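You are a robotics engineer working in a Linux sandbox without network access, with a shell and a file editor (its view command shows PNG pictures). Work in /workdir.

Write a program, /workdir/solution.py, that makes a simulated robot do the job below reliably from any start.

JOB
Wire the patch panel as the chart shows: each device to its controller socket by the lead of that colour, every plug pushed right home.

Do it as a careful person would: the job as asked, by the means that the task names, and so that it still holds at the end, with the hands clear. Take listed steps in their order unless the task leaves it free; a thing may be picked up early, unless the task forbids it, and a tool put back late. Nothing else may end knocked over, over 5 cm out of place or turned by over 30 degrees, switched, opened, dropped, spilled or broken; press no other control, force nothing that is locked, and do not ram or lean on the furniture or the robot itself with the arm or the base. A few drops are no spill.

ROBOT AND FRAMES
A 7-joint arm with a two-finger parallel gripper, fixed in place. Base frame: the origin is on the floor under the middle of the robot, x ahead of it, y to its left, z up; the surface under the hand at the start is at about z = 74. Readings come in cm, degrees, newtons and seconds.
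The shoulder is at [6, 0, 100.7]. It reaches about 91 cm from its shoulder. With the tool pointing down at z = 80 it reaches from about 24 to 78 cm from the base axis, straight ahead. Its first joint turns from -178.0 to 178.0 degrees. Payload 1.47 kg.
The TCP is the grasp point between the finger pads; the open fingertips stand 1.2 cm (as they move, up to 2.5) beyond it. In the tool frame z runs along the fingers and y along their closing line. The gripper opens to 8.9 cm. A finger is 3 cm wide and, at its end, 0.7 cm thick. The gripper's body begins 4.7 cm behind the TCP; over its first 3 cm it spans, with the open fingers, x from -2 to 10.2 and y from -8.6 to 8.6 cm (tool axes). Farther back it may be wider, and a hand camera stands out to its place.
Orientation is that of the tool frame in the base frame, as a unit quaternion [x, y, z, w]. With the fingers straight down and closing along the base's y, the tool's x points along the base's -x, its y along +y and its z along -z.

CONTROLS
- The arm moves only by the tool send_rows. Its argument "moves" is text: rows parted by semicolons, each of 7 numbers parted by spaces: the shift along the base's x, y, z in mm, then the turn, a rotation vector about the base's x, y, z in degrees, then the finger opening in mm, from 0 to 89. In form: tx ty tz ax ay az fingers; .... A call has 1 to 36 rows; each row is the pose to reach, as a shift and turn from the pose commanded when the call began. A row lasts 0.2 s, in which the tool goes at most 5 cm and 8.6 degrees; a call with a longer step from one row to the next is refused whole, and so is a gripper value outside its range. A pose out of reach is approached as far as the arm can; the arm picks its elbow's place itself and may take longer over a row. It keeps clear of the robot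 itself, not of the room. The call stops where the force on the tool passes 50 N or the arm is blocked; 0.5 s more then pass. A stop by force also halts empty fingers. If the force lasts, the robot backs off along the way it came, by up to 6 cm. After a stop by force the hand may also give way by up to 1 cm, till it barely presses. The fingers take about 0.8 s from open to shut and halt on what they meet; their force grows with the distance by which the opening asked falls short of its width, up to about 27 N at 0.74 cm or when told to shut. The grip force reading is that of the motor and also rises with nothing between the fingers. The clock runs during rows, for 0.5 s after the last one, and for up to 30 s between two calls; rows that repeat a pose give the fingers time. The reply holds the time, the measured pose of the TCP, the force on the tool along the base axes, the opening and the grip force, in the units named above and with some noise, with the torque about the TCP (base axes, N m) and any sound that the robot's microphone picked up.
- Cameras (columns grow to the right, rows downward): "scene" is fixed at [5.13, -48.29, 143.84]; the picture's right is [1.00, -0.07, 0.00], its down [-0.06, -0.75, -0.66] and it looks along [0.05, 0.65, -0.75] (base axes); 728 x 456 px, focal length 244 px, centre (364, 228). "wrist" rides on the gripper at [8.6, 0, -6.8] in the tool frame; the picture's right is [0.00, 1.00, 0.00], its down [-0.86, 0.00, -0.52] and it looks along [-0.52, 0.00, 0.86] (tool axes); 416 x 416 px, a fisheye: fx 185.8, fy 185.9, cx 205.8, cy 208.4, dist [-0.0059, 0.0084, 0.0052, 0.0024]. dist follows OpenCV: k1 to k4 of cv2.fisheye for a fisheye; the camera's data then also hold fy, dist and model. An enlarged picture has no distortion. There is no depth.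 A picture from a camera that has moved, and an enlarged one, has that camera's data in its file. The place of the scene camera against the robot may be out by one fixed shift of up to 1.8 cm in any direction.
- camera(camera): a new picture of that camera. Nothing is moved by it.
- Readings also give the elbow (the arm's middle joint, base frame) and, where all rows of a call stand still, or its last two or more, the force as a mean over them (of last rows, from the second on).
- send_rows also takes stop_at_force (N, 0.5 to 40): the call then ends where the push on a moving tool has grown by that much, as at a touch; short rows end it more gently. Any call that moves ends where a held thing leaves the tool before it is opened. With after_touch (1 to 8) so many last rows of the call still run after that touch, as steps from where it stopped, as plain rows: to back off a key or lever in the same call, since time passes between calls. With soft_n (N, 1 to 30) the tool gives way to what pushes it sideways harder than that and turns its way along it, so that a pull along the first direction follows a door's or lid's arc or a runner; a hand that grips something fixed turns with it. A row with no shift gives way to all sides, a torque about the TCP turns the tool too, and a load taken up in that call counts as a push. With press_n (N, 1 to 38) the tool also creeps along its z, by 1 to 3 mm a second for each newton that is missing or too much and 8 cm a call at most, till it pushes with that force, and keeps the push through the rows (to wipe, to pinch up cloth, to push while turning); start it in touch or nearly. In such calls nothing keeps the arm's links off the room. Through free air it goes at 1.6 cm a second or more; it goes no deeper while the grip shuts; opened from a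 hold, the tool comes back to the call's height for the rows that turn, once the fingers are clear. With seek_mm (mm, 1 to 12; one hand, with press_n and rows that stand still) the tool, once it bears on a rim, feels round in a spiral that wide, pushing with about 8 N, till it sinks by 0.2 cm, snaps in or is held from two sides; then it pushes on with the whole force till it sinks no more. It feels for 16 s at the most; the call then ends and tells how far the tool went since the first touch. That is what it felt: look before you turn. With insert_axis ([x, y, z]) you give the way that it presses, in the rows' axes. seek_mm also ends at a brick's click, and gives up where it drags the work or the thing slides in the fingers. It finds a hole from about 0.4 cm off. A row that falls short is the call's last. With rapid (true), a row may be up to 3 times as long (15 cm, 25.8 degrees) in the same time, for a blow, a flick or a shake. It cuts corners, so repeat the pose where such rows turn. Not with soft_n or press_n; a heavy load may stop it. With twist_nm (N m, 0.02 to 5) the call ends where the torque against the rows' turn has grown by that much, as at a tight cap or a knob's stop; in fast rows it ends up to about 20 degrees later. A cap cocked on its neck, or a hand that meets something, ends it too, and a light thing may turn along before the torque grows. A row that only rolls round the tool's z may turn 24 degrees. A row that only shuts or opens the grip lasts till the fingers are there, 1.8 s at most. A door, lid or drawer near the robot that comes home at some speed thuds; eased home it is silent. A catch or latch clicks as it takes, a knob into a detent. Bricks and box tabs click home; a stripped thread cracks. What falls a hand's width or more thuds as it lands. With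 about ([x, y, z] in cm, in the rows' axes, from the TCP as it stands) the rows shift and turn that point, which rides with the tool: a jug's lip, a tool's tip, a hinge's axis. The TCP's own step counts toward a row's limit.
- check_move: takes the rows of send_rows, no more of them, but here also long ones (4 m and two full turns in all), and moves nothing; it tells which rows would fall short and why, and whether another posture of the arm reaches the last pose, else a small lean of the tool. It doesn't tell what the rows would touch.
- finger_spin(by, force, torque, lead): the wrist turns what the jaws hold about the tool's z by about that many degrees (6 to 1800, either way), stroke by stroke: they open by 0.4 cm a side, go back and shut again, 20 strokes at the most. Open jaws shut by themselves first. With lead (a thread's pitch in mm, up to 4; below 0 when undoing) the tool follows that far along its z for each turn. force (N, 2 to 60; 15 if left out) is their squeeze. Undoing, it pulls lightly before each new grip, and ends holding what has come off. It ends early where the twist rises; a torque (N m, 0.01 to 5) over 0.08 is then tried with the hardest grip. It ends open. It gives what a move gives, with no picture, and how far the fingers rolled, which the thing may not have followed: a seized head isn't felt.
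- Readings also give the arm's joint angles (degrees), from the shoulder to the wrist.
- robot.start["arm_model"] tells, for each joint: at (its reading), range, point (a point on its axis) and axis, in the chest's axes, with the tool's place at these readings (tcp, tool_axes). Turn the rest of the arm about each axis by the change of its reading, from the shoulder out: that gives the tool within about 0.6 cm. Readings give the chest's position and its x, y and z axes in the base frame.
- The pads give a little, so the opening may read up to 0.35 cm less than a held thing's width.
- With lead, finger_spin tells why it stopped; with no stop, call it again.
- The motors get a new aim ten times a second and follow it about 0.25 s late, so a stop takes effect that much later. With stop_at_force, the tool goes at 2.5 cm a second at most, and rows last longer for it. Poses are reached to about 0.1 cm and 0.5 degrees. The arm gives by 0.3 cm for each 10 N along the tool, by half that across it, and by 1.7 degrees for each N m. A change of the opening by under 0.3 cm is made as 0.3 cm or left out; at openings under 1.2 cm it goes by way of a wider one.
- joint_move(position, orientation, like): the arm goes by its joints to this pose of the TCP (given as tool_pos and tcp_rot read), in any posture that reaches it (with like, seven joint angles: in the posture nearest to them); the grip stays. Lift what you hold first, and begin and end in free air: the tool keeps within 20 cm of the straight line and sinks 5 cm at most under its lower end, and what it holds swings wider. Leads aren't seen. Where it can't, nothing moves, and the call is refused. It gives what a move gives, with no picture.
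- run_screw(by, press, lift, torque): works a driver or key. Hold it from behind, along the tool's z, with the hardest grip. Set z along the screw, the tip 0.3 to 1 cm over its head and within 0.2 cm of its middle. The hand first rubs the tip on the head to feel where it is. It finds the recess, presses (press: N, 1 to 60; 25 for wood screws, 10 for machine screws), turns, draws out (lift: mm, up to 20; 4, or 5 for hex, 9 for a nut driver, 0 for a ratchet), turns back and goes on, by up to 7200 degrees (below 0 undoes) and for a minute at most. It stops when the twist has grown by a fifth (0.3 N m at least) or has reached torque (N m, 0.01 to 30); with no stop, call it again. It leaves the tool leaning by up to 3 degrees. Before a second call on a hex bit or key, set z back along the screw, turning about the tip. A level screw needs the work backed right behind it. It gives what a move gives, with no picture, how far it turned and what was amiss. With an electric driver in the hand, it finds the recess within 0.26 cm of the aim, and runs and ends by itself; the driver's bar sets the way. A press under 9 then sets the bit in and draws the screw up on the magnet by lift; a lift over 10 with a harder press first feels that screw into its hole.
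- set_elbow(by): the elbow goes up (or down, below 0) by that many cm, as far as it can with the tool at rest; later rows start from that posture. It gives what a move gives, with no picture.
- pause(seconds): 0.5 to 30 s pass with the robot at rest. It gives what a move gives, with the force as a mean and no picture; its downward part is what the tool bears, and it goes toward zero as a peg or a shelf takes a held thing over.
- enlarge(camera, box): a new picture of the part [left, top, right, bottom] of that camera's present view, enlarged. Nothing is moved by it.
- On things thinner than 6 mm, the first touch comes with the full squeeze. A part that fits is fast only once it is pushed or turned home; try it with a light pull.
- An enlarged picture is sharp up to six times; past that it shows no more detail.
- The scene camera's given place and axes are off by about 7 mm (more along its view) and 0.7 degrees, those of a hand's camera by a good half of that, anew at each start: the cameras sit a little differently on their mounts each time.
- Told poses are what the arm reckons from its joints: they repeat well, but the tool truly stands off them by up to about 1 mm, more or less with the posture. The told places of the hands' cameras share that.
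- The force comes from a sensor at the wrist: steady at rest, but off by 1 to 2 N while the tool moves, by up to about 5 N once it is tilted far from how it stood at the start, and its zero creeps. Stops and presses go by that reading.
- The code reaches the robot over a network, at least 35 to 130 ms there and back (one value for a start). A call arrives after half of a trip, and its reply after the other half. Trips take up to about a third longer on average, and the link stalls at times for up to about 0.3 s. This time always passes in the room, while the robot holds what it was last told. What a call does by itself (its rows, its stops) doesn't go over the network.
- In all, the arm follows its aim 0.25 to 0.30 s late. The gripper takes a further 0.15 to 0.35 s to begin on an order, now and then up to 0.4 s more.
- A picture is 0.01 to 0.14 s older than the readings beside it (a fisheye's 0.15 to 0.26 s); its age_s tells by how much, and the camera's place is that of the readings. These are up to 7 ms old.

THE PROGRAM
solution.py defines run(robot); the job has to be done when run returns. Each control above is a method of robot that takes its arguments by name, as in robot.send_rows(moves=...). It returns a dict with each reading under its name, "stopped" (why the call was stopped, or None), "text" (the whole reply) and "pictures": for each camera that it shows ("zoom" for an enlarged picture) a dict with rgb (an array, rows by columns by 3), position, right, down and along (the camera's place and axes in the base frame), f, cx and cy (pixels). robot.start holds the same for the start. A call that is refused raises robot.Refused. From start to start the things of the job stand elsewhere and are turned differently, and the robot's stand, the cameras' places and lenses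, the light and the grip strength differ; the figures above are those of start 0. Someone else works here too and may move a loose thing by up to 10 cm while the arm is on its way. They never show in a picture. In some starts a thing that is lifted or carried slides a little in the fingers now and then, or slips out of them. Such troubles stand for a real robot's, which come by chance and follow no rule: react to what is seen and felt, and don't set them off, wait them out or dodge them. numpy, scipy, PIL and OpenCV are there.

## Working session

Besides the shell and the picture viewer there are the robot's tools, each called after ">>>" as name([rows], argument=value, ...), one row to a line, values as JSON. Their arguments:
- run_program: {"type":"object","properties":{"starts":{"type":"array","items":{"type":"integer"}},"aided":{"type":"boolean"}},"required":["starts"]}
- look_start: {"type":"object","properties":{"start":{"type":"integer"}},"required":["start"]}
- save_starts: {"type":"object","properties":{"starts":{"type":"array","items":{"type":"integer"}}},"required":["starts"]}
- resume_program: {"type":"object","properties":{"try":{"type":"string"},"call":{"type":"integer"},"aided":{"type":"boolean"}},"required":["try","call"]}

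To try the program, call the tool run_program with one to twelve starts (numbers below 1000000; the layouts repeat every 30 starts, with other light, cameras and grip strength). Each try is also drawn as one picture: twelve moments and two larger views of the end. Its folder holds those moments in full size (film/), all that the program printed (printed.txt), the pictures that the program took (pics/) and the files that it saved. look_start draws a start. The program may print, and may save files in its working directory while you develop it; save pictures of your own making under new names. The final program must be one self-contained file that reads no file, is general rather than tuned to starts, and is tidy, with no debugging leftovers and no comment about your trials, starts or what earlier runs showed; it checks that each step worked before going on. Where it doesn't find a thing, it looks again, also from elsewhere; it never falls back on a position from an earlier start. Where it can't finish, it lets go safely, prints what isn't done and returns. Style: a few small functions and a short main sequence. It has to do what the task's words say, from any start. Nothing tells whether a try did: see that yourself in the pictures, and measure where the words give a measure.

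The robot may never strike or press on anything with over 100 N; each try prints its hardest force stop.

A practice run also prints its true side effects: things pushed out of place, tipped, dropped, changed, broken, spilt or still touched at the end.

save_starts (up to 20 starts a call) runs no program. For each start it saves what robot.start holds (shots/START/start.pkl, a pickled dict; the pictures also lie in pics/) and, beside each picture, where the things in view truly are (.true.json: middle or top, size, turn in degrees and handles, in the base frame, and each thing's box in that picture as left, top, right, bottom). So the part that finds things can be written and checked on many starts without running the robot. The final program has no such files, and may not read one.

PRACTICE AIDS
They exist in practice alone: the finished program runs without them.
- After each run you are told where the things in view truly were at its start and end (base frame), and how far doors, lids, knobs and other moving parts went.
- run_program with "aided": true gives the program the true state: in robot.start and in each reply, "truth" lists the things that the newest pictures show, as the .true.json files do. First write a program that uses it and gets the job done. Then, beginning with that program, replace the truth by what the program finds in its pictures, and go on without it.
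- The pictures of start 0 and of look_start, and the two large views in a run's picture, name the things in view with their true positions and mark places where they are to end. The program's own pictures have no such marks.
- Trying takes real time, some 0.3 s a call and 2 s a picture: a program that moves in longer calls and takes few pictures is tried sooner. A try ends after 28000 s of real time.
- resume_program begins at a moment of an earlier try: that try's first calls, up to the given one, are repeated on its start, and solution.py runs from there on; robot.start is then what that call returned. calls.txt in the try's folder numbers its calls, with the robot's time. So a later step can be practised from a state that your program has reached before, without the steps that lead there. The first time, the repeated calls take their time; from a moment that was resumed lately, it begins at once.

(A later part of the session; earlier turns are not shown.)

```bash
cd /workdir && r=$(ls -d runs/* | tail -1); grep -vE '^(   \.|  pic|pin)' $r/log.txt; cat $r/printed.txt
```

```text
TRIAL 0 4 <off0.73 y0.00 p1 w-0 sc0.77>
dab [0. 0.] 0.10:0 0.15:1 0.26:3 0.33:5
SEAT False 0.32:4 0.44:6 0.71:4 0.70:10 0.71:14 0.73:16 0.76:18r
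REGRIP 0.76
SEAT True 0.77:4 0.85:6 0.93:9 0.97:11 1.04:13 1.49:8*
TRIAL 5 0 <off0.76 y-0.01 p0 w0 sc0.76>
dab [0. 0.] 0.03:1 0.03:3 0.04:8
dab [-0.2  0. ] -0.03:0 0.06:0 0.18:2 0.33:2 0.39:4
SEAT True 0.43:3 0.72:1 0.76:4 0.80:8 0.90:11 0.94:14 0.99:15 1.47:9*r
TRIAL -5 0 <off0.82 y-0.04 p0 w0 sc0.73>
dab [0. 0.] 0.02:-0 0.06:2 0.05:5
dab [-0.2  0. ] 0.04:2 0.04:5
dab [0.2 0. ] 0.07:-1 0.14:1 0.31:1 0.32:2 0.46:4
SEAT True 0.48:4 0.73:2 0.74:5 0.86:8 0.92:10 1.01:14 1.42:7*
TRIAL 0 -5 <off0.83 y-0.04 p0 w0 sc0.81>
dab [0. 0.] 0.04:-0 0.15:0 0.31:1 0.39:2 0.45:4
SEAT True 0.49:4 0.56:6 0.80:4 0.81:10 0.80:12 0.91:14 0.99:16 1.50:10*r
TRIAL 0 7 <off0.81 y0.02 p0 w-1 sc0.79>
dab [0. 0.] -0.08:0 0.14:-0 0.22:0 0.28:2 0.33:4
SEAT False 0.39:4 0.40:8 0.49:11 0.52:13 0.56:16 0.67:16r 0.78:19r
REGRIP 0.78
SEAT True 0.92:3 1.03:5 1.13:7 1.17:9 1.25:12 1.28:14 1.71:10*
TRIAL 8 3 <off0.78 y0.04 p0 w-2 sc0.80>
dab [0. 0.] -0.02:0 0.09:3
dab [-0.2  0. ] 0.07:1 0.07:3
dab [0.2 0. ] 0.06:-0 0.09:4
dab [-0.4  0. ] 0.16:0 0.25:0 0.29:3
SEAT False 0.34:3 0.39:5 0.45:8 0.48:11 0.53:14 0.57:16 0.67:18r
REGRIP 0.66
```

```bash
cd /workdir; ls; wc -l src/*; cat build.sh; cat src/00_head.py src/10_arm.py
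```

```text
__pycache__
build.sh
ckpt
e1.py
ed.py
exp.py
geo.py
lg.sh
lib0.py
mkexp.py
mkexp.sh
mont.py
pics
runs
shots
show.py
solution.py
src
src_old
start0
t_aim.py
t_avg.py
t_blk.py
t_cal.py
t_cal2.py
t_chart.py
t_chart0.py
t_col.py
t_common.py
t_con.py
t_cov.py
t_edge.py
t_eff.py
t_held.py
t_ik.py
t_lay.py
t_map.py
t_panel.py
t_pit.py
t_plug.py
t_rear.py
t_ring.py
t_seat.py
t_side.py
t_top.py
tr.sh
v
  121 src/00_head.py
  174 src/10_arm.py
   53 src/20_view.py
   88 src/30_panel.py
  170 src/40_plugs.py
   57 src/42_held.py
   79 src/45_chart.py
  114 src/50_bench.py
  175 src/60_lay.py
  223 src/65_plug_in.py
  113 src/70_main.py
    9 src/90_debug.py
 1376 total
#!/bin/bash
# build.sh [rel]
cd /workdir
if [ "$1" = rel ]; then cat src/*.py | grep -v '#DBG$' | sed 's/#REL //' | sed -E "s/, tag=''//; s/, tag\)/)/; s/, '(close|wide|find|cal|chart|held|near)'\)/)/" > solution.py
else cat src/*.py > solution.py; fi
python -m py_compile solution.py && python -m pyflakes solution.py 2>/dev/null | grep -v 'imported but'; wc -l solution.py
"""Wire the patch panel as its chart shows.

The plugs lie flat and the sockets face up.  Each lead is therefore laid out in front of the panel, and
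each of its plugs is taken there with the hand nearly level, stood upright and pushed home.
Lengths are in cm and angles in degrees, in the base frame.
"""
import itertools
from collections import Counter
from contextlib import contextmanager
from dataclasses import dataclass

import cv2
import numpy as np
from scipy import ndimage
from scipy.optimize import least_squares, linear_sum_assignment
from scipy.spatial.transform import Rotation

TABLE = 74.0                                # height of the bench
CRUISE = 94.0                               # the empty hand travels this high, over plugs and cords
UP = np.array([0.0, 0.0, 1.0])
PITCH, ROW_GAP, PANEL_HEIGHT = 4.8, 7.0, 3.4
PANEL_FRONT, PANEL_BACK, PANEL_HALF = -4.9, 15.1, 16.1      # edges, from the controller row's middle
RING, PIN_RADIUS = 0.925, 0.18              # radii of the ring printed round a socket, and of a plug's pin
BARREL, RADIUS, PIN, SLEEVE = 2.8, 0.65, 1.4, 0.9           # a plug: pin, barrel, then the cord's sleeve
TETHER = 31.0                               # how far a plug may be taken from its plugged-in mate
FINGER_TIP, FINGER_HALF = 2.5, 1.5          # the shut fingers' end, beyond the TCP and to each side
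LEVEL = 62.0                                # the hand's pitch for taking a lying plug so that it can be stood up
OPEN = 2.4                                  # the jaws' opening round a plug


class Stuck(Exception):
    """A step of the job did not work."""


# ---------------------------------------------------------------- geometry

def unit(v):
    return np.asarray(v, float) / np.linalg.norm(v, axis=-1, keepdims=True)


def turn(axis, angle):
    return Rotation.from_euler(axis, angle, degrees=True).as_matrix()


def along(heading):
    return np.array([np.cos(np.radians(heading)), np.sin(np.radians(heading)), 0.0])


def bearing(v):
    return np.degrees(np.arctan2(v[1], v[0]))


def wrap(angle):
    return (angle + 180) % 360 - 180


def apart(a, b):
    """The distance between two places, seen from above."""
    return np.hypot(a[0] - b[0], a[1] - b[1])


def at_height(point, z):
    return np.array([point[0], point[1], z])


def ramp(x, low, high):
    return np.clip((x - low) / (high - low), 0, 1)


def hand(heading, pitch=0.0, roll=0.0):
    """Tool axes: the camera's side faces `heading`, and the fingers swing towards it by `pitch`."""
    return turn("z", heading) @ turn("x", roll) @ turn("y", -pitch) @ np.diag([1.0, -1.0, -1.0])


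def grid(centre, half, step, axes=np.eye(3)):
    """Points of a plane round `centre`: rows run along the first of the axes, columns along the second."""
    rows, columns = (np.arange(-round(h / step), round(h / step) + 1) * step for h in np.broadcast_to(half, 2))
    return centre + rows[:, None, None] * axes[:, 0] + columns[None, :, None] * axes[:, 1]


@dataclass
class Box:
    origin: np.ndarray
    axes: np.ndarray
    low: tuple
    high: tuple

    def holds(self, points, margin):
        local = (points - self.origin) @ self.axes
        return np.all((local > np.subtract(self.low, margin)) & (local < np.add(self.high, margin)), axis=-1)

    def hides(self, eye, points):
        """Whether the lines of sight from `eye` to `points` pass through the box."""
        start, rays = (eye - self.origin) @ self.axes, (points - eye) @ self.axes + 1e-9
        first, second = (self.low - start) / rays, (self.high - start) / rays
        enter, leave = np.minimum(first, second).max(axis=-1), np.maximum(first, second).min(axis=-1)
        return (enter < leave) & (leave > 0) & (enter < 1.05)


def finger_shapes(opening):
    """Opposite corners, in the tool frame, of boxes that make up the fingers and the palm."""
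    shapes, reach = [((-2.4, -5.2, -15), (2.4, 5.2, -4.6))], FINGER_TIP - 1.3 * (opening / 8.9) ** 2
    for side in (-1, 1):
        for width, end in ((0.75, reach), (1.4, reach - 0.9), (2.2, reach - 3.9), (5.0, reach - 5.4)):
            low, high = sorted(side * (opening / 2 + y) for y in (-0.05, width))
            shapes.append(((-1.55, low, -6), (1.55, high, end)))
    return shapes


HAND_SHAPES = [*finger_shapes(OPEN), ((7.5, -1.4, -10), (10.9, 1.4, -6.6)), ((-5.6, -1.6, -12), (-2, 1.6, -8.2)),
               ((-4, -5, -30), (4, 5, -14))]
HAND = np.array([point for low, high in HAND_SHAPES for point in itertools.product(
    *(np.linspace(a, b, int((b - a) / 1.8) + 2) for a, b in zip(low, high)))])


import pickle, time, os  #DBG
np.set_printoptions(precision=2, suppress=True, linewidth=200, legacy='1.25')  #DBG
def log(*a):  #DBG
    line = ' '.join(str(np.round(float(x), 2)) if isinstance(x, (float, np.floating)) else f'<{x.colour} {x.centre} {bearing(x.axis):.0f} {x.score:.2f}>' if hasattr(x, 'colour') else str(x) for x in a)  #DBG
    if os.environ.get('ECHO'): print(line)  #DBG
    elif 'ECHO' not in os.environ: open('log.txt', 'a').write(line + '\n')  #DBG
# ---------------------------------------------------------------- the arm

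class Arm:
    """The robot's moves in absolute poses, and a model of its joints to choose postures with."""

    def __init__(self, robot, obstacles):
        self.robot, self.obstacles = robot, obstacles
        self.note(robot.start)
        self.opening = min(self.width, 8.9)
        model, chest = robot.start["arm_model"], np.array(robot.start["chest axes"]).T
        self.home = np.radians(model["at"]), self.place, self.axes
        self.limits = np.radians(model["range"]).T
        self.pivots = np.array(model["point"]) @ chest.T + robot.start["chest position"]
        self.hinges = np.array([unit(chest @ axis) for axis in model["axis"]])

    def note(self, reply):
        self.reply, self.width = reply, reply["gripper_width"]
        self.place = np.array(reply["tool_pos"], float)
        self.axes = Rotation.from_quat(reply["tcp_rot"]).as_matrix()
        log('   .', reply['clock'], self.place, reply['force'], self.width, reply['gripper_force'], np.round(reply['joint angles']).astype(int), (reply['stopped'] or '')[11:70], reply.get('heard') or '')  #DBG
        return reply

    @property
    def heading(self):
        return bearing(np.cross(UP, self.axes[:, 1]))

    def facing(self, point):
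        return bearing(point - self.pivots[0])

    def forward(self, joints):
        """The tool's place and axes, and each joint's pivot and hinge."""
        rotation, shift, pivots, hinges = np.eye(3), np.zeros(3), [], []
        steps = Rotation.from_rotvec(self.hinges * (joints - self.home[0])[:, None]).as_matrix()
        for step, pivot, hinge in zip(steps, self.pivots, self.hinges):
            pivots.append(rotation @ pivot + shift)
            hinges.append(rotation @ hinge)
            shift, rotation = shift + rotation @ (pivot - step @ pivot), rotation @ step
        return rotation @ self.home[1] + shift, rotation @ self.home[2], np.array(pivots), np.array(hinges)

    def posture(self, place, axes):
        """Joint angles in radians for a pose, with the elbow up and no joint near its end, or None."""
        low, high = self.limits
        roll = wrap(self.facing(place) - bearing(np.cross(UP, axes[:, 1])))
        joints = np.clip(np.radians([self.facing(place), 15, 0, 100, 0, 65, roll]), low + 0.2, high - 0.2)
        for count in range(70):
            tcp, tool, pivots, hinges = self.forward(joints)
            error = np.r_[(place - tcp) / 30, Rotation.from_matrix(axes @ tool.T).as_rotvec()]
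            jacobian = np.vstack([np.cross(hinges, tcp - pivots).T / 30, hinges.T])
            inverse = jacobian.T @ np.linalg.inv(jacobian @ jacobian.T + 1e-3 * np.eye(6))
            wish = np.maximum(low + 0.4 - joints, 0) - np.maximum(joints - high + 0.4, 0)
            wish[2] -= 0.4 * joints[2]
            change = inverse @ error + (wish - inverse @ jacobian @ wish) * (count < 40)
            joints = np.clip(joints + change / max(1, np.abs(change).max() / 0.4), low + 0.1, high - 0.1)
            if np.abs(change).max() < 3e-4:
                break
        return joints if np.linalg.norm(error) < 3e-3 and abs(joints[2]) < 1.1 and joints[3] > 0.55 else None

    def clear(self, place, axes, margin=0.3):
        points = place + HAND @ axes.T
        return not any(box.holds(points, margin).any() for box in self.obstacles)

    def overhead(self, place, axes):
        """The nearest place at travelling height over a pose, and the posture there; None if there is none."""
        for back in (0, 4, 8, 12):
            above = at_height(place, max(place[2], CRUISE)) - along(self.facing(place)) * back
            joints = self.posture(above, axes) if self.clear(above, axes, 2) else None
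            if joints is not None:
                return above, joints
        return None

    def reaches(self, place, axes):
        return self.clear(place, axes) and self.posture(place, axes) is not None and self.overhead(place, axes) is not None

    def leaning(self, place, heading, pitch):
        """A pose in free air with this pitch, or with as much of it as the arm can manage there."""
        tilts = (hand(heading, pitch * share) for share in (1, 0.75, 0.5, 0.25))
        return place, next((axes for axes in tilts if self.posture(place, axes) is not None), hand(heading))

    def send(self, shifts, twists, **options):
        moves = [[*10 * shift, *twist, 10 * self.opening] for shift, twist in zip(shifts, twists)]
        text = "; ".join(" ".join(f"{value:.2f}" for value in move) for move in moves)
        try:
            return self.note(self.robot.send_rows(moves=text, **options))["stopped"]
        except self.robot.Refused as refusal:
            log('REFUSED', refusal)  #DBG
            self.swing(self.place + UP, self.axes, np.radians(self.reply["joint angles"]))
            raise Stuck("a move was refused") from refusal

    def follow(self, poses, step=4.0, rest=0, **options):
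        """Go through (place, axes) poses in straight lines; returns why the robot stopped, or None."""
        rows, (place, axes) = [], (self.place, self.axes)
        for goal, goal_axes in poses:
            twist = Rotation.from_matrix(goal_axes @ axes.T).as_rotvec()
            count = int(max(np.linalg.norm(goal - place) / step, np.degrees(np.linalg.norm(twist)) / 8)) + 1
            for share in np.arange(1, count + 1) / count:
                rows.append((place + (goal - place) * share, Rotation.from_rotvec(twist * share).as_matrix() @ axes))
            place, axes = goal, goal_axes
        rows += rows[-1:] * rest
        for first in range(0, len(rows), 20):
            places, turns = (np.array(column) for column in zip(*rows[first:first + 20]))
            if self.send(places - self.place, Rotation.from_matrix(turns @ self.axes.T).as_rotvec(degrees=True), **options):
                return self.reply["stopped"]
            if np.linalg.norm(self.place - places[-1]) > 2 or Rotation.from_matrix(turns[-1] @ self.axes.T).magnitude() > 0.12:
                log('SHORT', self.place - places[-1], np.degrees(Rotation.from_matrix(turns[-1] @ self.axes.T).magnitude()))  #DBG
                return "the arm fell short"
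        return None

    def go(self, place, axes=None, **options):
        return self.follow([(np.asarray(place, float), self.axes if axes is None else axes)], **options)

    def feel(self, place, axes=None, force=2.5):
        """Go slowly to a pose; returns whether something was touched on the way."""
        return bool(self.go(place, axes, step=0.3, stop_at_force=force))

    @contextmanager
    def pressing(self):
        """Lends a function for small moves against something, which returns the load; takes the load off at the end."""
        rest, start, sent = np.array(self.reply["force"]), self.place, [np.zeros(3)]

        def nudge(*shifts):
            if self.send([*shifts, shifts[-1], shifts[-1]], np.zeros((len(shifts) + 2, 3))):
                raise Stuck("the hand was stopped at the panel")
            sent.append(shifts[-1])
            return self.reply["force"] - rest

        yield nudge
        self.send([self.place - start - sum(sent)] * 2, np.zeros((2, 3)))

    def grip(self, opening):
        if abs(opening - self.opening) > 0.05:
            self.opening = opening
            self.go(self.place, rest=2)

    def holding(self):
        return self.opening == 0 and self.width > 0.12

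    def rise(self):
        if self.place[2] < CRUISE - 0.5:
            above = self.overhead(self.place, self.axes)
            self.follow([(self.place + UP * min(5, CRUISE - self.place[2]), self.axes),
                         (above[0] if above else at_height(self.place, CRUISE), self.axes)])

    def swing(self, place, axes, joints):
        """Go to a pose by the joints; returns whether the robot did."""
        try:
            self.note(self.robot.joint_move(position=place.tolist(), like=np.degrees(joints).tolist(),
                                            orientation=Rotation.from_matrix(axes).as_quat().tolist()))
        except self.robot.Refused as refusal:  #DBG
            log('REFUSED', refusal)  #DBG
        #REL except self.robot.Refused:
            return False
        return np.linalg.norm(self.place - place) < 1

    def withdraw(self):
        """Take the hand to a place near the robot from which it gets anywhere."""
        self.rise()
        place, axes = np.array([42.0, 0.0, CRUISE + 10]), hand(0)
        return self.swing(place, axes, self.posture(place, axes))

    def fly(self, place, axes):
        """Take the empty hand to a pose by way of a safe height, in the posture chosen for it."""
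        goal = self.overhead(place, axes)
        if goal is None:
            raise Stuck("a place is out of reach")
        self.rise()
        above, joints = goal
        way = np.linspace(np.radians(self.reply["joint angles"]), joints, 12)[1:-1]
        if not (all(self.clear(*self.forward(on)[:2], 3) for on in way) and self.swing(above, axes, joints)):
            if not (self.withdraw() and self.swing(above, axes, joints)):
                raise Stuck("the arm found no way to a place")
        if self.follow([(at_height(place, max(place[2], CRUISE - 8)), axes), (place, axes)], rest=1):
            raise Stuck("the arm was stopped on its way")
```

```bash
cd /workdir; cat src/50_bench.py src/60_lay.py
```

```text
# ---------------------------------------------------------------- looking at the bench

class Bench:
    """The arm, its hand camera, and what has been learned about the bench."""

    def __init__(self, robot):
        self.fixed, self.obstacles = [], []
        self.robot, self.arm = robot, Arm(robot, self.obstacles)
        self.lens = robot.start["pictures"]["wrist"]
        lens = View(self.lens)
        self.eye = (lens.origin - self.arm.place) @ self.arm.axes, self.arm.axes.T @ lens.axes
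        self.mount = np.zeros(6)
        self.panel = self.white = self.wood = None
        self.chart = {}         # colour: (controller socket, device socket)
        self.wired = {}         # socket that has its plug: the pose in which the hand left it
        self.scans = []         # the newest wide views of the bench
        self.carried = None     # the colour of the lead last taken, and the hand's pitch at which it lies flat
        self.tail = None        # about where the mate of the last plug was left
        self.failed_at = []     # places at which taking a plug led to nothing
        self.setbacks = 0       # how many tries in a row have failed
        self.random = np.random.default_rng(0)
        self.count = 0  #DBG

    def chance(self):
        """A random cost that grows with the setbacks, so that a failed choice is not made again and again."""
        return self.random.random() * (0.3 + self.setbacks)

    def update(self, *boxes):
        """Add fixed obstacles, and count the plugs that stand in the panel among them."""
        self.fixed += boxes
        standing = (Box(self.panel.socket(*s), np.eye(3), (-0.7, -0.7, 0), (0.7, 0.7, BARREL + SLEEVE)) for s in self.wired)
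        self.obstacles[:] = [*self.fixed, *standing]

    def anchor(self, colour):
        """Where the lead's one plugged-in end is, or None."""
        return next((self.panel.socket(*s) for s in self.chart[colour] if s in self.wired), None)

    def look(self, centre, radius, tag=''):
        """An enlarged picture of the ball round `centre`."""
        arm = self.arm
        origin, axes = arm.place + arm.axes @ self.eye[0], arm.axes @ self.eye[1]
        lens = View({**self.lens, "position": origin, **dict(zip(("right", "down", "along"), axes.T))})
        half = min(lens.focal[0] * np.arctan(radius / np.linalg.norm(centre - origin)), 150)
        middle = np.clip(lens.project(centre), 45 + half, len(lens.rgb) - 45 - half)
        box = [int(value) for value in (*(middle - half), *(middle + half))]
        reply = self.robot.enlarge(camera="wrist", box=box)  #DBG
        picture = reply["pictures"]["zoom"]  #DBG
        self.count += 1; log('  pic', self.count, tag, box)  #DBG
        pickle.dump(dict(tag=tag, pic=picture, tool=(arm.place, arm.axes, arm.width), mount=self.mount, centre=centre, radius=radius, panel=self.panel and (self.panel.origin, self.panel.yaw), white=self.white, wood=self.wood, wired=set(self.wired), boxes=[vars(b) for b in self.obstacles], truth=reply.get('truth'), clock=arm.reply['clock']), open(f'v{self.count:03d}_{tag}.pkl', 'wb'))  #DBG
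        #REL picture = self.robot.enlarge(camera="wrist", box=box)["pictures"]["zoom"]
        return View(picture, self.mount, [Box(arm.place, arm.axes, *shape) for shape in finger_shapes(arm.width)])

    def patch(self, centre, radius, tag=''):
        """A picture of the bench round `centre`, in the plane of the lying plugs' axes."""
        centre = at_height(centre, TABLE + RADIUS)
        return Patch(self.look(centre, radius, tag), grid(centre, radius * 1.15, max(0.06, radius / 170)), self)

    def hover(self, point, height, heading=None):
        """Put the camera about `height` over a point, as near straight above it as the arm reaches."""
        facing = self.arm.facing(point)
        for pitch, back in ((15, 0), (15, 5), (25, 10), (35, 16), (45, 24), (10, -6), (0, -12)):
            axes = hand(facing if heading is None else heading, pitch)
            place = at_height(point, TABLE + height) - axes @ self.eye[0] - along(facing) * back
            if self.arm.reaches(place, axes):
                return self.arm.fly(place, axes)
        raise Stuck("there is no view of a place")

    def scan(self, centre, radius=24):
        self.hover(centre, 1.45 * radius)
        self.scans = [self.patch(centre, radius, 'wide'), *self.scans[:2]]
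        return self.scans[0]

    def survey_panel(self):
        """Find the panel, and use its sockets to calibrate the hand camera and its colours; returns views of it."""
        for side in (0, 20, -20):
            around = np.array([52.0, side, TABLE])
            self.hover(around, 36)
            panel = spot_panel(self.look(around, 30, 'find'), around)
            if panel is None:
                continue
            middle, pictures = panel.point(ROW_GAP / 2, 0), []
            for heading, pitch, back, left, up in ((0, 20, -10, 0, 22), (-75, 15, -6, 8, 18), (75, 15, -6, -8, 18),
                                                   (-80, 60, 0, 16, 15), (-120, -15, -4, -8, 15)):
                self.arm.fly(panel.point(back, left, up), hand(panel.yaw + heading, pitch))
                pictures.append(self.look(middle, 15, 'cal').picture)
            fit = fit_panel(pictures, panel, self.mount)
            if fit is not None:
                self.panel, self.mount = fit
                self.update(*self.panel.boxes())
                views, axes = [View(picture, self.mount) for picture in pictures], turn("z", self.panel.yaw)
                strip = lambda *at: np.nanmedian(views[0].sample(grid(self.panel.point(*at), (0.6, 14), 0.2, axes)), (0, 1))
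                self.white, self.wood = chroma(strip(ROW_GAP + 2, 0)), chroma(strip(PANEL_FRONT - 3, 0, -PANEL_HEIGHT))
                log('colours', self.white, self.wood)  #DBG
                return views
        raise Stuck("the panel was not found")

    def survey_chart(self, panel_views):
        """Find the chart behind the panel and read it."""
        for side in (0, 10, -10):
            self.arm.fly(self.panel.point(0, side, 25), hand(self.panel.yaw, 58))
            found = self.panel.point(PANEL_BACK + 5, side, -PANEL_HEIGHT), self.panel.yaw
            for radius in (38, 25, 24):
                axes = chart_axes(found[1])
                middle = found[0] - axes[:, 0] * 12
                view = self.look(middle, radius, 'chart')
                found = spot_chart(Patch(view, grid(middle, (20, radius), radius / 200, axes), self)) or found
            self.chart = read_chart(view, *found, self.panel, panel_views, self.white)
            log('chart at', found, self.chart)  #DBG
            if self.chart:
                corners = (-CHART_HEIGHT - 0.5, -CHART_HALF - 0.7, -15), (0.5, CHART_HALF + 0.7, 0.5)
                return self.update(Box(found[0], chart_axes(found[1]), *corners))
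        raise Stuck("the chart could not be read")


# ---------------------------------------------------------------- laying leads out

HANG = TABLE + 36.5                         # a lead that is held this high hangs clear of the others
TILTS = sorted(itertools.product((0, -12, 12, -24, 24, -34, 34), (0, -10, 10)), key=lambda t: abs(t[0]) + 1.5 * abs(t[1]))


def find_again(bench, thing, radius):
    """Take a closer look at a plug or a piece of cord; returns it with the picture."""
    patch = bench.patch(thing.centre, radius, 'close')
    if isinstance(thing, Cord):
        found = spot_cord(patch, thing.colour, thing.centre, radius / 2)
    else:
        found = min(spot_plugs(patch, thing.colour), key=lambda plug: apart(plug.centre, thing.centre), default=None)
        found = found and fit_plug(found, patch)
    log('again', thing, '->', found)  #DBG
    if found is None:
        raise Stuck(f"the {thing.colour} lead is not where it was")
    return found, patch


def pinch_pose(point, heading, pitch, roll):
    """The pose in which the fingertips stand on the bench on both sides of something that lies at `point`."""
    axes = hand(heading, pitch, roll)
    drop = np.abs(axes[2]) @ [FINGER_HALF, OPEN / 2 + 0.7, FINGER_TIP]
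    middle = point + along(heading) * np.sign(pitch) * ramp(abs(pitch), 12, 30)
    return middle + axes[:, 2] * (TABLE + drop - middle[2]) / axes[2, 2], axes


def pinch_angles(arm, thing, swing=0, near=None):
    """The hand's heading, pitch and roll for taking a thing from above and then turning it by `swing`."""
    wrist = lambda heading: wrap(arm.facing(thing.centre) - heading)
    headings = sorted((thing.heading, thing.heading + 180), key=lambda h: max(abs(wrist(h)), abs(wrist(h) - swing)))
    if near is not None:
        headings = [near + wrap(2 * (thing.heading - near)) / 2]
    for heading, (pitch, roll) in itertools.product(headings, TILTS):
        if abs(wrist(heading)) < 165 and arm.reaches(*pinch_pose(thing.centre, heading, pitch, roll)):
            return heading, pitch, roll
    raise Stuck(f"the {thing.colour} lead is out of reach")


def pinch(bench, thing, swing):
    """Take a lying plug or piece of cord from above; returns it as it lay."""
    arm = bench.arm
    arm.grip(1.4 if isinstance(thing, Cord) else OPEN - 0.3)
    angles = pinch_angles(arm, thing, swing)
    for move, height, radius in ((arm.fly, 10, 7), (arm.go, 3.2, 4)):
        place, axes = pinch_pose(thing.centre, *angles)
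        move(place - axes[:, 2] * height, axes)
        thing, patch = find_again(bench, thing, radius)
        angles = pinch_angles(arm, thing, swing, near=arm.heading)
    shifts = np.array([0] if isinstance(thing, Cord) else [0, 0.5, -0.5, 1.0, -1.0, 1.5, -1.5, -2.0])
    points = thing.centre + shifts[:, None] * thing.axis
    crowded = crowding(patch, points, thing.heading)
    blocked = [not arm.clear(*pinch_pose(point, *angles)) for point in points]
    doubt = 0.02 * bench.setbacks * bench.random.random(len(points))
    log('pinch', np.round(angles), crowded)  #DBG
    place, axes = pinch_pose(points[np.argmin(crowded + 0.015 * np.abs(shifts) + blocked + doubt)], *angles)
    arm.go(place - axes[:, 2] * 2.2, axes)
    arm.feel(place + axes[:, 2] * 0.4)
    log('pinch touch', arm.place - place)  #DBG
    if arm.place[2] > place[2] + 0.7:
        raise Stuck(f"the fingers found no room beside the {thing.colour} lead")
    arm.go(arm.place + UP * 0.08)
    arm.grip(0)
    if not 0.12 < arm.width < 2 * RADIUS + 0.25:
        arm.grip(OPEN)
        raise Stuck(f"the fingers did not get the {thing.colour} lead alone")
    bench.carried = thing.colour, angles[1]
    return thing


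def level_pose(centre, heading):
    """The pose for taking a lying plug by the rear of its barrel, so that the fingers stay over the panel later."""
    axes = hand(heading, LEVEL)
    corner = at_height(centre, TABLE) - along(heading) * 0.7
    return corner - axes @ [-FINGER_HALF, 0, FINGER_TIP], axes


def level_heading(arm, centre, heading, skews=(0, -6, 6, -12, 12)):
    """A heading close to this one at which the level hand gets to a plug, or None."""
    for skew in skews:
        pose, sideways = level_pose(centre, heading + skew), wrap(heading + skew)
        handy = 55 < abs(sideways) < 150 and abs(arm.facing(centre) - sideways) < 160 and arm.clear(*pose, 0.5)
        joints = arm.posture(*pose) if handy else None
        if joints is not None and joints[5] > 0.5 and abs(joints[4]) < 2 and arm.overhead(*pose) is not None:
            return sideways
    return None


def tail_place(bench, spot, heading):
    """Where the other end of a loose lead is put, for the held one to lie at `spot` with this heading."""
    return np.array([bench.panel.origin[0] + PANEL_FRONT - 16, spot[1] - np.sign(heading) * 32, spot[2]])


def free_place(bench, colour, start, sides=(-1, 1)):
    """A place in front of the panel and a heading, at which a plug will lie well for the level hand."""
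    panel, anchor, options = bench.panel, bench.anchor(colour), []
    others = [(patch, patch.others(colour) + patch.strange * patch.seen) for patch in bench.scans]

    def clutter(point):
        return max((patch.mean(image, point, 0, *[np.arange(-4, 4.1, 0.25)] * 2) for patch, image in others), default=0)

    for back, left, side in itertools.product((10, 13, 16), range(-36, 37, 3), sides):
        spot = at_height(panel.point(PANEL_FRONT - back, left), TABLE + RADIUS)
        if anchor is None:
            heading, tail = side * 112, tail_place(bench, spot, side)
            socket = at_height(panel.socket(*bench.chart[colour][0]), spot[2])
            dragged = socket + unit(tail - socket) * min(apart(tail, socket), TETHER - 5)
            cost = 20 * clutter(tail) + 40 * clutter(dragged) + 20 * clutter((tail + spot) / 2)
            cost += apart(tail, start) / 30 + abs(side * (spot - socket)[1] - 14) / 8
        elif side * (spot - anchor)[1] > 0 and TETHER - 7 < apart(spot, anchor) < TETHER:
            heading = side * np.clip(abs(bearing(spot - anchor)) - 10, 100, 125)
            cost = apart(spot, start) / 20 + (TETHER - apart(spot, anchor)) / 8
        else:
            continue
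        options.append((cost + 80 * clutter(spot) + abs(back - 13) / 12 + bench.chance(), spot, heading))
    options.sort(key=lambda option: option[0])
    for slack in (20, 8):
        for cost, spot, heading in options[:25]:
            if all(level_heading(bench.arm, spot, heading + change, (0,)) is not None for change in (-slack, slack)):
                log('place', spot, heading, cost, slack)  #DBG
                return spot, heading
    return options[0][1:]


def within_tether(point, anchor):
    """The nearest place to `point` to which a lead reaches from its plugged-in end."""
    if anchor is None or apart(point, anchor) < TETHER - 2:
        return point
    return at_height(anchor + (point - anchor) * (TETHER - 2) / apart(point, anchor), point[2])


def put_down(bench, spot, heading, swing, by_way_of=()):
    """Carry the held end of a lead to `spot`, turning it by `swing`, so that its cord trails straight behind it."""
    arm, (colour, pitch) = bench.arm, bench.carried
    anchor, first = bench.anchor(colour), arm.heading
    if anchor is None:
        tail = at_height(tail_place(bench, spot, heading), HANG)
        stops = [tail + (at_height(spot, HANG) - tail) * share for share in (0.05, 0.3)]
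    else:
        stops = [within_tether(np.array([spot[0], y, TABLE + 12]), anchor) for y in (arm.place[1], spot[1])]
    way = [(within_tether(arm.place - arm.axes[:, 2] * 7, anchor), arm.axes), *by_way_of]
    way += [arm.leaning(stop, first + swing * share, pitch) for stop, share in zip(stops, (0.5, 1))]
    if arm.follow([*way, (at_height(spot, TABLE + 7), hand(first + swing, pitch))], step=3.2) or not arm.holding():
        raise Stuck(f"the {colour} lead did not stay in the hand")
    arm.feel(at_height(spot, TABLE + 2))
    arm.grip(2.5 * OPEN)
    arm.go(arm.place + UP * 10, step=2, rest=1)
    arm.grip(OPEN)


def lay_out(bench, thing):
    """Move a lead, by a plug or its cord, to the free bench before the panel; returns the plug that lies there."""
    arm, anchor = bench.arm, bench.anchor(thing.colour)
    spot, heading = free_place(bench, thing.colour, thing.centre)
    orbit = 0 if anchor is None else bearing(spot - anchor) % 360 - bearing(thing.centre - anchor) % 360
    needed = lambda lying: orbit + wrap(heading - lying.heading - orbit)
    travel = arm.facing(spot) - arm.facing(thing.centre)
    thing = pinch(bench, thing, needed(thing) - travel)
    wrist = wrap(arm.facing(thing.centre) - arm.heading) + travel
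    put_down(bench, spot, heading, wrist - np.clip(wrist - needed(thing), -155, 155))
    laid = find_again(bench, Plug(spot, along(heading), thing.colour), 7)
    log('laid', wrap(laid[0].heading - heading), apart(laid[0].centre, spot))  #DBG
    return laid


def lay_back(bench):
    """Lift what the hand holds off the panel and lay it out on the bench again."""
    arm, (colour, pitch) = bench.arm, bench.carried
    spot, heading = free_place(bench, colour, arm.place, [np.sign(arm.heading)])
    height = HANG + 9 if bench.anchor(colour) is None else TABLE + 19
    high = at_height((arm.place + spot) / 2, height)
    put_down(bench, spot, heading, heading - arm.heading, [arm.leaning(high, arm.heading, min(pitch, 40))])
```

```bash
cd /workdir; cat src/65_plug_in.py src/70_main.py src/90_debug.py
```

```text
# ---------------------------------------------------------------- plugging in

# Where to feel for a hole: mostly along the camera's line of sight, in which a picture does not place the pin well.
DABS = np.array([(0, 0), (-0.2, 0), (0.2, 0), (-0.4, 0), (0, 0), (-0.1, -0.17), (-0.1, 0.17), (0.1, 0.17), (0.1, -0.17),
                 (-0.3, -0.17), (-0.3, 0.17), (0.4, 0), (-0.6, 0), (0, 0)])
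STRAIGHT = Held(np.array([0.1, 0, 4.1]), along(0) @ hand(0, LEVEL))     # a plug that sits just right in the fingers



def ready(bench, plug, patch):
    """The heading at which the level hand can take a plug just where it lies, or None."""
    crowded = crowding(patch, plug.centre, plug.heading, RADIUS + 0.35, np.linspace(-2.2, 0.4, 9))
    heading = level_heading(bench.arm, plug.centre, plug.heading) if crowded < 0.08 + 0.02 * bench.setbacks else None
    log('ready', plug, crowded, heading)  #DBG
    return heading


def take_level(bench, plug, heading):
    """Take a lying plug by the rear of its barrel with the level hand; returns how it sits in the fingers."""
    arm = bench.arm
    arm.grip(OPEN)
    place, axes = level_pose(plug.centre, heading)
    arm.fly(place + UP * 3.5, axes)
    for _ in range(3):
        plug, patch = find_again(bench, plug, 4.5)
        heading = ready(bench, plug, patch)
        if heading is None:
            break
        place, axes = level_pose(plug.centre, heading)
        arm.go(place + UP * 2, axes)
        arm.feel(place - UP * 0.3)
        log('level touch', arm.place - place)  #DBG
        if arm.place[2] < place[2] + 0.2:
            arm.go(at_height(place, arm.place[2] + 0.06), axes)
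            arm.grip(0)
            bench.carried = plug.colour, LEVEL
            front = plug.centre + along(heading) * BARREL / 2
            lying = Held((front - arm.place) @ arm.axes, along(heading) @ arm.axes)
            held = fit_held(bench.look(front, 3, 'held'), arm, lying, tilt=0.42)
            log('held', arm.width, held)  #DBG
            if abs(arm.width - 2 * RADIUS) < 0.1 and held.score > 0.55 and 0.35 < held.standoff < 1.6:
                return held
            arm.grip(OPEN)
        arm.go(arm.place + UP * 3.5, rest=1)
    raise Stuck(f"the {plug.colour} plug could not be taken straight")


def stand_up(bench, colour, socket, held):
    """Lift the held plug, turn its pin down and bring it over its socket.

    A lead's first plug comes in low from the front, which leaves its mate on the bench.  The second comes
    from high up behind the socket, which lays the slack of the cord there and not under the plug.
    """
    arm, anchor, target = bench.arm, bench.anchor(colour), bench.panel.socket(*socket)
    if anchor is None:
        low = (held.upright(target + offset, np.sign(arm.heading) * 118) for offset in ([-10, 0, 3.5], UP * 1.8))
        stopped = arm.follow([(arm.place + UP * 7, arm.axes), *low], step=3)
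    else:
        heading = np.copysign(130, (target - anchor)[1]) * (-1) ** (bench.setbacks // 2)
        behind, leaning = -along(heading), hand(heading, -15)
        lift = [(within_tether(arm.place + UP * 10, anchor), arm.axes),
                arm.leaning(anchor + [-9, 0, 18], 0.4 * (arm.heading + heading), 20)]
        sweep = [(anchor + behind * 12 + UP * 23, hand(0.7 * heading))]
        drop = [(target + behind * 9 + UP * 9 - leaning @ held.tip, leaning), held.upright(target + UP * 5.5, heading)]
        stopped = arm.follow(lift, step=3) or arm.follow(sweep, step=1, stop_at_force=5) or arm.follow(drop, step=3)
    if stopped or not arm.holding():
        raise Stuck(f"the {colour} plug did not get to its socket")


def look_at_pin(bench, held, target):
    """How the plug sits in the fingers now, as far as that can be seen."""
    seen = fit_held(bench.look(target + UP * 0.7, 3, 'near'), bench.arm, held)
    log('pin', seen)  #DBG
    return seen if seen.score > 0.65 else held


def wipe(bench, held, target, sense):
    """Circle the pin round a socket as widely as there is room, to push away a cord that lies there."""
    arm, angles = bench.arm, np.arange(0, 720, 20)
    place, axes = held.upright(target + UP * 0.15, arm.heading)

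    def free(shift):
        return arm.clear(place + shift, axes) and not any(box.holds(target + shift + UP * 2, 1) for box in bench.obstacles)

    rooms = [next((r - 0.3 for r in np.arange(0.9, 4.2, 0.3) if not free(along(sense * a) * r)), 4) for a in angles[:18]]
    radii = np.minimum(np.tile(ndimage.minimum_filter1d(rooms, 3, mode="wrap"), 2), 0.3 + angles / 90)
    log('wipe', radii[18:])  #DBG
    circle = [(place + along(sense * angle) * radius, axes) for angle, radius in zip(angles, radii)]
    arm.follow([(place, axes), *circle, (place, axes)], step=1, stop_at_force=4)
    arm.go(arm.place + UP * 0.8)


def giving_way(load, rise):
    """A step up or down that also eases the side load."""
    return np.array([*np.clip(0.015 * load[:2], -0.1, 0.1), rise])


def depth_of(arm, held, target):
    return (target - arm.place - arm.axes @ held.tip)[2]


def find_hole(arm, held, target):
    """Set the pin down lightly at the socket, and then round about, till it sinks in; returns whether it did."""
    arm.go(*held.upright(target + UP * max(-depth_of(arm, held, target), 0.3), arm.heading))
    arm.go(*held.upright(target + UP * 0.1, arm.heading), step=0.3, rest=2, stop_at_force=3)
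    axes, surface = turn("z", arm.heading)[:, :2], 0.13
    with arm.pressing() as nudge:
        for offset, onward in zip(DABS, np.diff(DABS, axis=0) @ axes.T):
            load = np.zeros(3)
            trace = []  #DBG
            while load[2] < 3 and depth_of(arm, held, target) < 0.6:
                load = nudge(giving_way(load, -0.14))
                trace.append(f'{depth_of(arm, held, target):.2f}:{load[2]:.0f}')  #DBG
            depth = depth_of(arm, held, target)
            log('dab', offset, *trace)  #DBG
            if depth > surface + 0.15:
                # A pin that was off along the pads has swung between them; taking the hand back stands it up again.
                back = -axes[:, 0] * offset[0] - UP * 0.1
                nudge(back / 2, back)
                return True
            if depth < -0.25:
                break
            surface, eased = max(depth, -0.05), UP * (load[2] / 17 + 0.05)
            nudge(eased + UP * 0.4, eased + UP * 0.4, *[eased + UP * 0.4 + onward] * 2, eased + onward)
    return False


def seat(arm, held, target):
    """Press a plug whose pin is in the hole, and rock it if it binds; returns whether it went right home.

    A plug that goes home is heard to snap, jumps in and sheds its load, all at once.  On a cord it does not.
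    """
    load, depth, home = np.zeros(3), depth_of(arm, held, target), False
    trace = []  #DBG
    with arm.pressing() as nudge:
        while depth < 1.7 and load[2] < np.interp(depth, (0.3, 0.6), (9, 18)):
            before, step = (depth, load[2]), giving_way(load, -0.2)
            rocking = [step + along(angle) * 0.2 for angle in range(0, 400, 45)] if load[2] > 14.5 else []
            load, depth = nudge(*rocking, step), depth_of(arm, held, target)
            trace.append(f'{depth:.2f}:{load[2]:.0f}' + '*' * ("snap" in str(arm.reply.get("heard"))) + 'r' * bool(rocking))  #DBG
            if "snap" in str(arm.reply.get("heard")):
                home = depth > max(before[0] + 0.3, 1.1) and load[2] < before[1] - 1
                nudge(UP * -0.15)
                break
    log('SEAT', home, *trace)  #DBG
    return home


def push_home(arm, held, target):
    """Put the held plug into the socket at `target`; returns whether it went right home, and how it is held now."""
    if not find_hole(arm, held, target):
        return False, held
    if seat(arm, held, target):
        return True, held
    depth = depth_of(arm, held, target)
    if not 0.58 < depth < 1.0:
        return False, held
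    log('REGRIP', depth)  #DBG
    arm.grip(2)                 # the socket holds a plug that is half in, and stands it straight
    arm.go(*STRAIGHT.upright(target - UP * depth, arm.heading), step=0.3, rest=1)
    arm.grip(0)
    return arm.holding() and seat(arm, STRAIGHT, target), STRAIGHT


def draw_out(arm, height):
    """Lift the held plug out of a socket, till the hand is at this height."""
    load = np.zeros(3)
    with arm.pressing() as nudge:
        for _ in range(12):
            if arm.place[2] < height - 0.6:
                load = nudge(giving_way(load, 0.3))
    arm.go(at_height(arm.place, height))


def leave_panel(arm):
    """Let go and back away, without taking a cord along."""
    arm.grip(OPEN)
    start, back = arm.place - arm.axes[:, 2] * 3.5, -along(arm.heading)
    for aside in (0, 0, 2.5, 5, -3):
        clear = start + back * aside
        if not arm.follow([(clear, arm.axes), (at_height(clear, CRUISE), arm.axes)], step=0.5, stop_at_force=3.5):
            return
        log('SNAG', aside, arm.place - start)  #DBG


def plug_in(bench, colour, socket, held):
    """Put the held plug into its socket and push it home."""
    arm, target = bench.arm, bench.panel.socket(*socket)
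    stand_up(bench, colour, socket, held)
    arm.feel(*held.upright(target + UP, arm.heading), force=4)
    for attempt in range(4):
        if attempt:
            wipe(bench, held, target, (-1) ** attempt)
        held = look_at_pin(bench, held, target)
        if not (arm.holding() and 0.15 < held.standoff < 2):
            break
        home, held = push_home(arm, held, target)
        if home:
            bench.wired[socket] = arm.place, arm.axes
            bench.update()
            return leave_panel(arm)
        bench.look(target + UP, 3.5, 'jam')  #DBG
        draw_out(arm, max(held.upright(target + UP * 0.8, arm.heading)[0][2], arm.place[2]))
    raise Stuck(f"the {colour} plug did not go home")


def unplug(bench, colour, socket):
    """Draw a plug out of its socket and lay its lead out afresh."""
    arm, (place, axes) = bench.arm, bench.wired.pop(socket)
    bench.update()
    arm.grip(OPEN)
    arm.fly(place - axes[:, 2] * 6, axes)
    arm.feel(place, force=5)
    arm.grip(0)
    log('UNPLUG', socket, arm.place - place, arm.width)  #DBG
    if arm.holding():
        bench.carried = colour, LEVEL
        draw_out(arm, place[2] + PIN + 1)
    if not arm.holding():
        raise Stuck(f"the {colour} plug could not be drawn out")
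    lay_back(bench)


# ---------------------------------------------------------------- the job

def zones(panel):
    """Places to look at: before the panel, left and right of it, and then farther out."""
    left = panel.origin[1]
    near = [panel.point(-14, 0), (55, (left + 72) / 2), (55, (left - 72) / 2)]
    return [at_height(point, TABLE) for point in (*near, (38, 38), (38, -38), (66, 45), (66, -45))]


def effort(bench, patches, patch, plug):
    """How unpromising it is to go on with this plug now."""
    crowded = min(crowding(patch, plug.centre + np.outer([0, 0.8, -0.8], plug.axis), plug.heading))
    strange = patch.mean(patch.strange, plug.centre, 0, *[np.linspace(-3, 3, 9)] * 2)
    buried = any(covered(other, plug.colour) for other in patches)
    outer = abs(bench.chart[plug.colour][1][1] - 2.5)       # cords come to lie over the devices next to their own
    distance = apart(plug.centre, bench.panel.point(-16, 0))
    in_the_way = abs(plug.centre - bench.panel.origin)[1] < 26 and plug.centre[0] < bench.panel.origin[0] - 7
    failed = sum(apart(plug.centre, place) < 2 for place in bench.failed_at)
    log('  effort', plug, crowded, strange, buried, distance, failed)  #DBG
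    doubt = 40 * strange + 10 * (1 - plug.score) + 3 * failed
    return doubt + 12 * crowded + 2.5 * buried + 0.5 * outer + distance / 25 - 2 * in_the_way * (plug.score > 0.8)


def in_reach(arm, thing):
    try:
        return bool(pinch_angles(arm, thing))
    except Stuck:
        return False


def choose_plug(bench, colours):
    """The loose plug of these colours that is best to go on with, and its picture; failing that a piece of cord."""
    anchor, places, patches, seen = bench.anchor(colours[0]), zones(bench.panel), [], []
    if anchor is not None:
        places = [anchor + [-14, np.clip((bench.tail - anchor)[1], -14, 14), 0], *sorted(places[:3], key=lambda p: apart(p, anchor))]
    for place in places:
        patches.append(bench.scan(place))
        seen += [(plug, patches[-1]) for colour in colours for plug in spot_plugs(patches[-1], colour)
                 if anchor is None or apart(plug.centre, anchor) < TETHER + 14]
        if anchor is not None or len(patches) >= 3:
            costs = [effort(bench, patches, patch, plug) for plug, patch in seen]
            for n in np.argsort(costs):
                if costs[n] < (7 if len(patches) < len(places) else 11) and in_reach(bench.arm, seen[n][0]):
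                    return seen[n]
    for patch, colour in itertools.product(patches, colours if anchor is None else ()):
        cord = spot_cord(patch, colour, patch.points.mean(axis=(0, 1)), 30)
        if cord and effort(bench, patches, patch, cord) < 11 and in_reach(bench.arm, cord):
            return cord, patch
    return None, None


def wire_one(bench):
    """Put one more plug home: the mate of the last one, or else the first of another lead."""
    ends = {colour: [s for s in sockets if s in bench.wired] for colour, sockets in bench.chart.items()}
    begun = [colour for colour in ends if len(ends[colour]) == 1][:1]
    plug, patch = choose_plug(bench, begun or [colour for colour in ends if not ends[colour]])
    if begun and (plug is None or ends[begun[0]][0][0] == 1 or bench.setbacks % 5 == 4):
        unplug(bench, begun[0], ends[begun[0]][0])
        raise Stuck(f"the {begun[0]} lead has to be begun again")
    if plug is None:
        raise Stuck("no plug could be found to take")
    socket = bench.chart[plug.colour][len(begun)]
    log('PLUG', plug, socket)  #DBG
    heading = ready(bench, plug, patch) if begun or plug.centre[0] < bench.panel.origin[0] - 12 and bench.setbacks % 2 else None
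    bench.failed_at.append(plug.centre)
    for _ in range(2):
        if heading is None:
            plug, patch = lay_out(bench, plug)
            heading = ready(bench, plug, patch)
            bench.failed_at[-1] = plug.centre
    if heading is None:
        raise Stuck(f"the {plug.colour} plug would not lie well")
    bench.tail = plug.centre - along(heading) * 30
    held = take_level(bench, plug, heading)
    bench.failed_at.pop()
    plug_in(bench, plug.colour, socket, held)


def let_go(bench):
    """Put away what the hand still holds, and take the hand up."""
    arm = bench.arm
    if arm.holding():
        try:
            lay_back(bench)
        except Stuck:
            if arm.holding():
                arm.feel(at_height(arm.place, TABLE + 2))
    leave_panel(arm) if arm.place[2] < TABLE + 10 else arm.grip(OPEN)


def run(robot):
    bench = Bench(robot)
    pickle.dump(robot.start, open('start.pkl', 'wb'))  #DBG
    try:
        bench.survey_chart(bench.survey_panel())
        for _ in range(36):
            if len(bench.wired) == len(SOCKETS):
                break
            try:
                wire_one(bench)
                bench.setbacks = 0
                debug_scene(bench, 'ok')  #DBG
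            except Stuck as trouble:
                log('STUCK', trouble)  #DBG
                debug_scene(bench, 'fail')  #DBG
                bench.setbacks += 1
                let_go(bench)
            if bench.arm.reply['clock'] > 2400 or bench.setbacks > 8: break  #DBG
        debug_end(bench)  #DBG
        bench.arm.withdraw()
    except Stuck as trouble:
        print("Stopped:", trouble)
    print('wired', len(bench.wired))  #DBG
def debug_scene(b,tag):  #DBG
    v=View(b.robot.start['pictures']['scene']); c=b.panel.point(-5,0,2); uv=v.project(c); r=v.focal[0]*32/np.linalg.norm(c-v.origin)  #DBG
    rep=b.robot.enlarge(camera='scene',box=[int(max(0,uv[0]-r)),int(max(0,uv[1]-r*.75)),int(min(728,uv[0]+r)),int(min(456,uv[1]+r*.75))]); b.count+=1  #DBG
    pickle.dump(dict(pic=rep['pictures']['zoom']),open(f'v{b.count:03d}_s{tag}.pkl','wb'))  #DBG
    log('scene',b.count,tag,[t['centre'] for t in rep.get('truth',[]) if t['name']=='plug' and t['centre'][2]>77])  #DBG
def debug_end(b):  #DBG
    for h,p,at in ((0,15,(-6,0,20)),(-90,30,(0,12,14)),(90,30,(0,-12,14)),(-40,50,(-10,10,13)),(40,50,(-10,-10,13))):  #DBG
        try: b.arm.fly(b.panel.point(*at),hand(h,p)); b.look(b.panel.point(3.5,0,1),16,'end')  #DBG
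        except Stuck as e: log('end view',e)  #DBG
```

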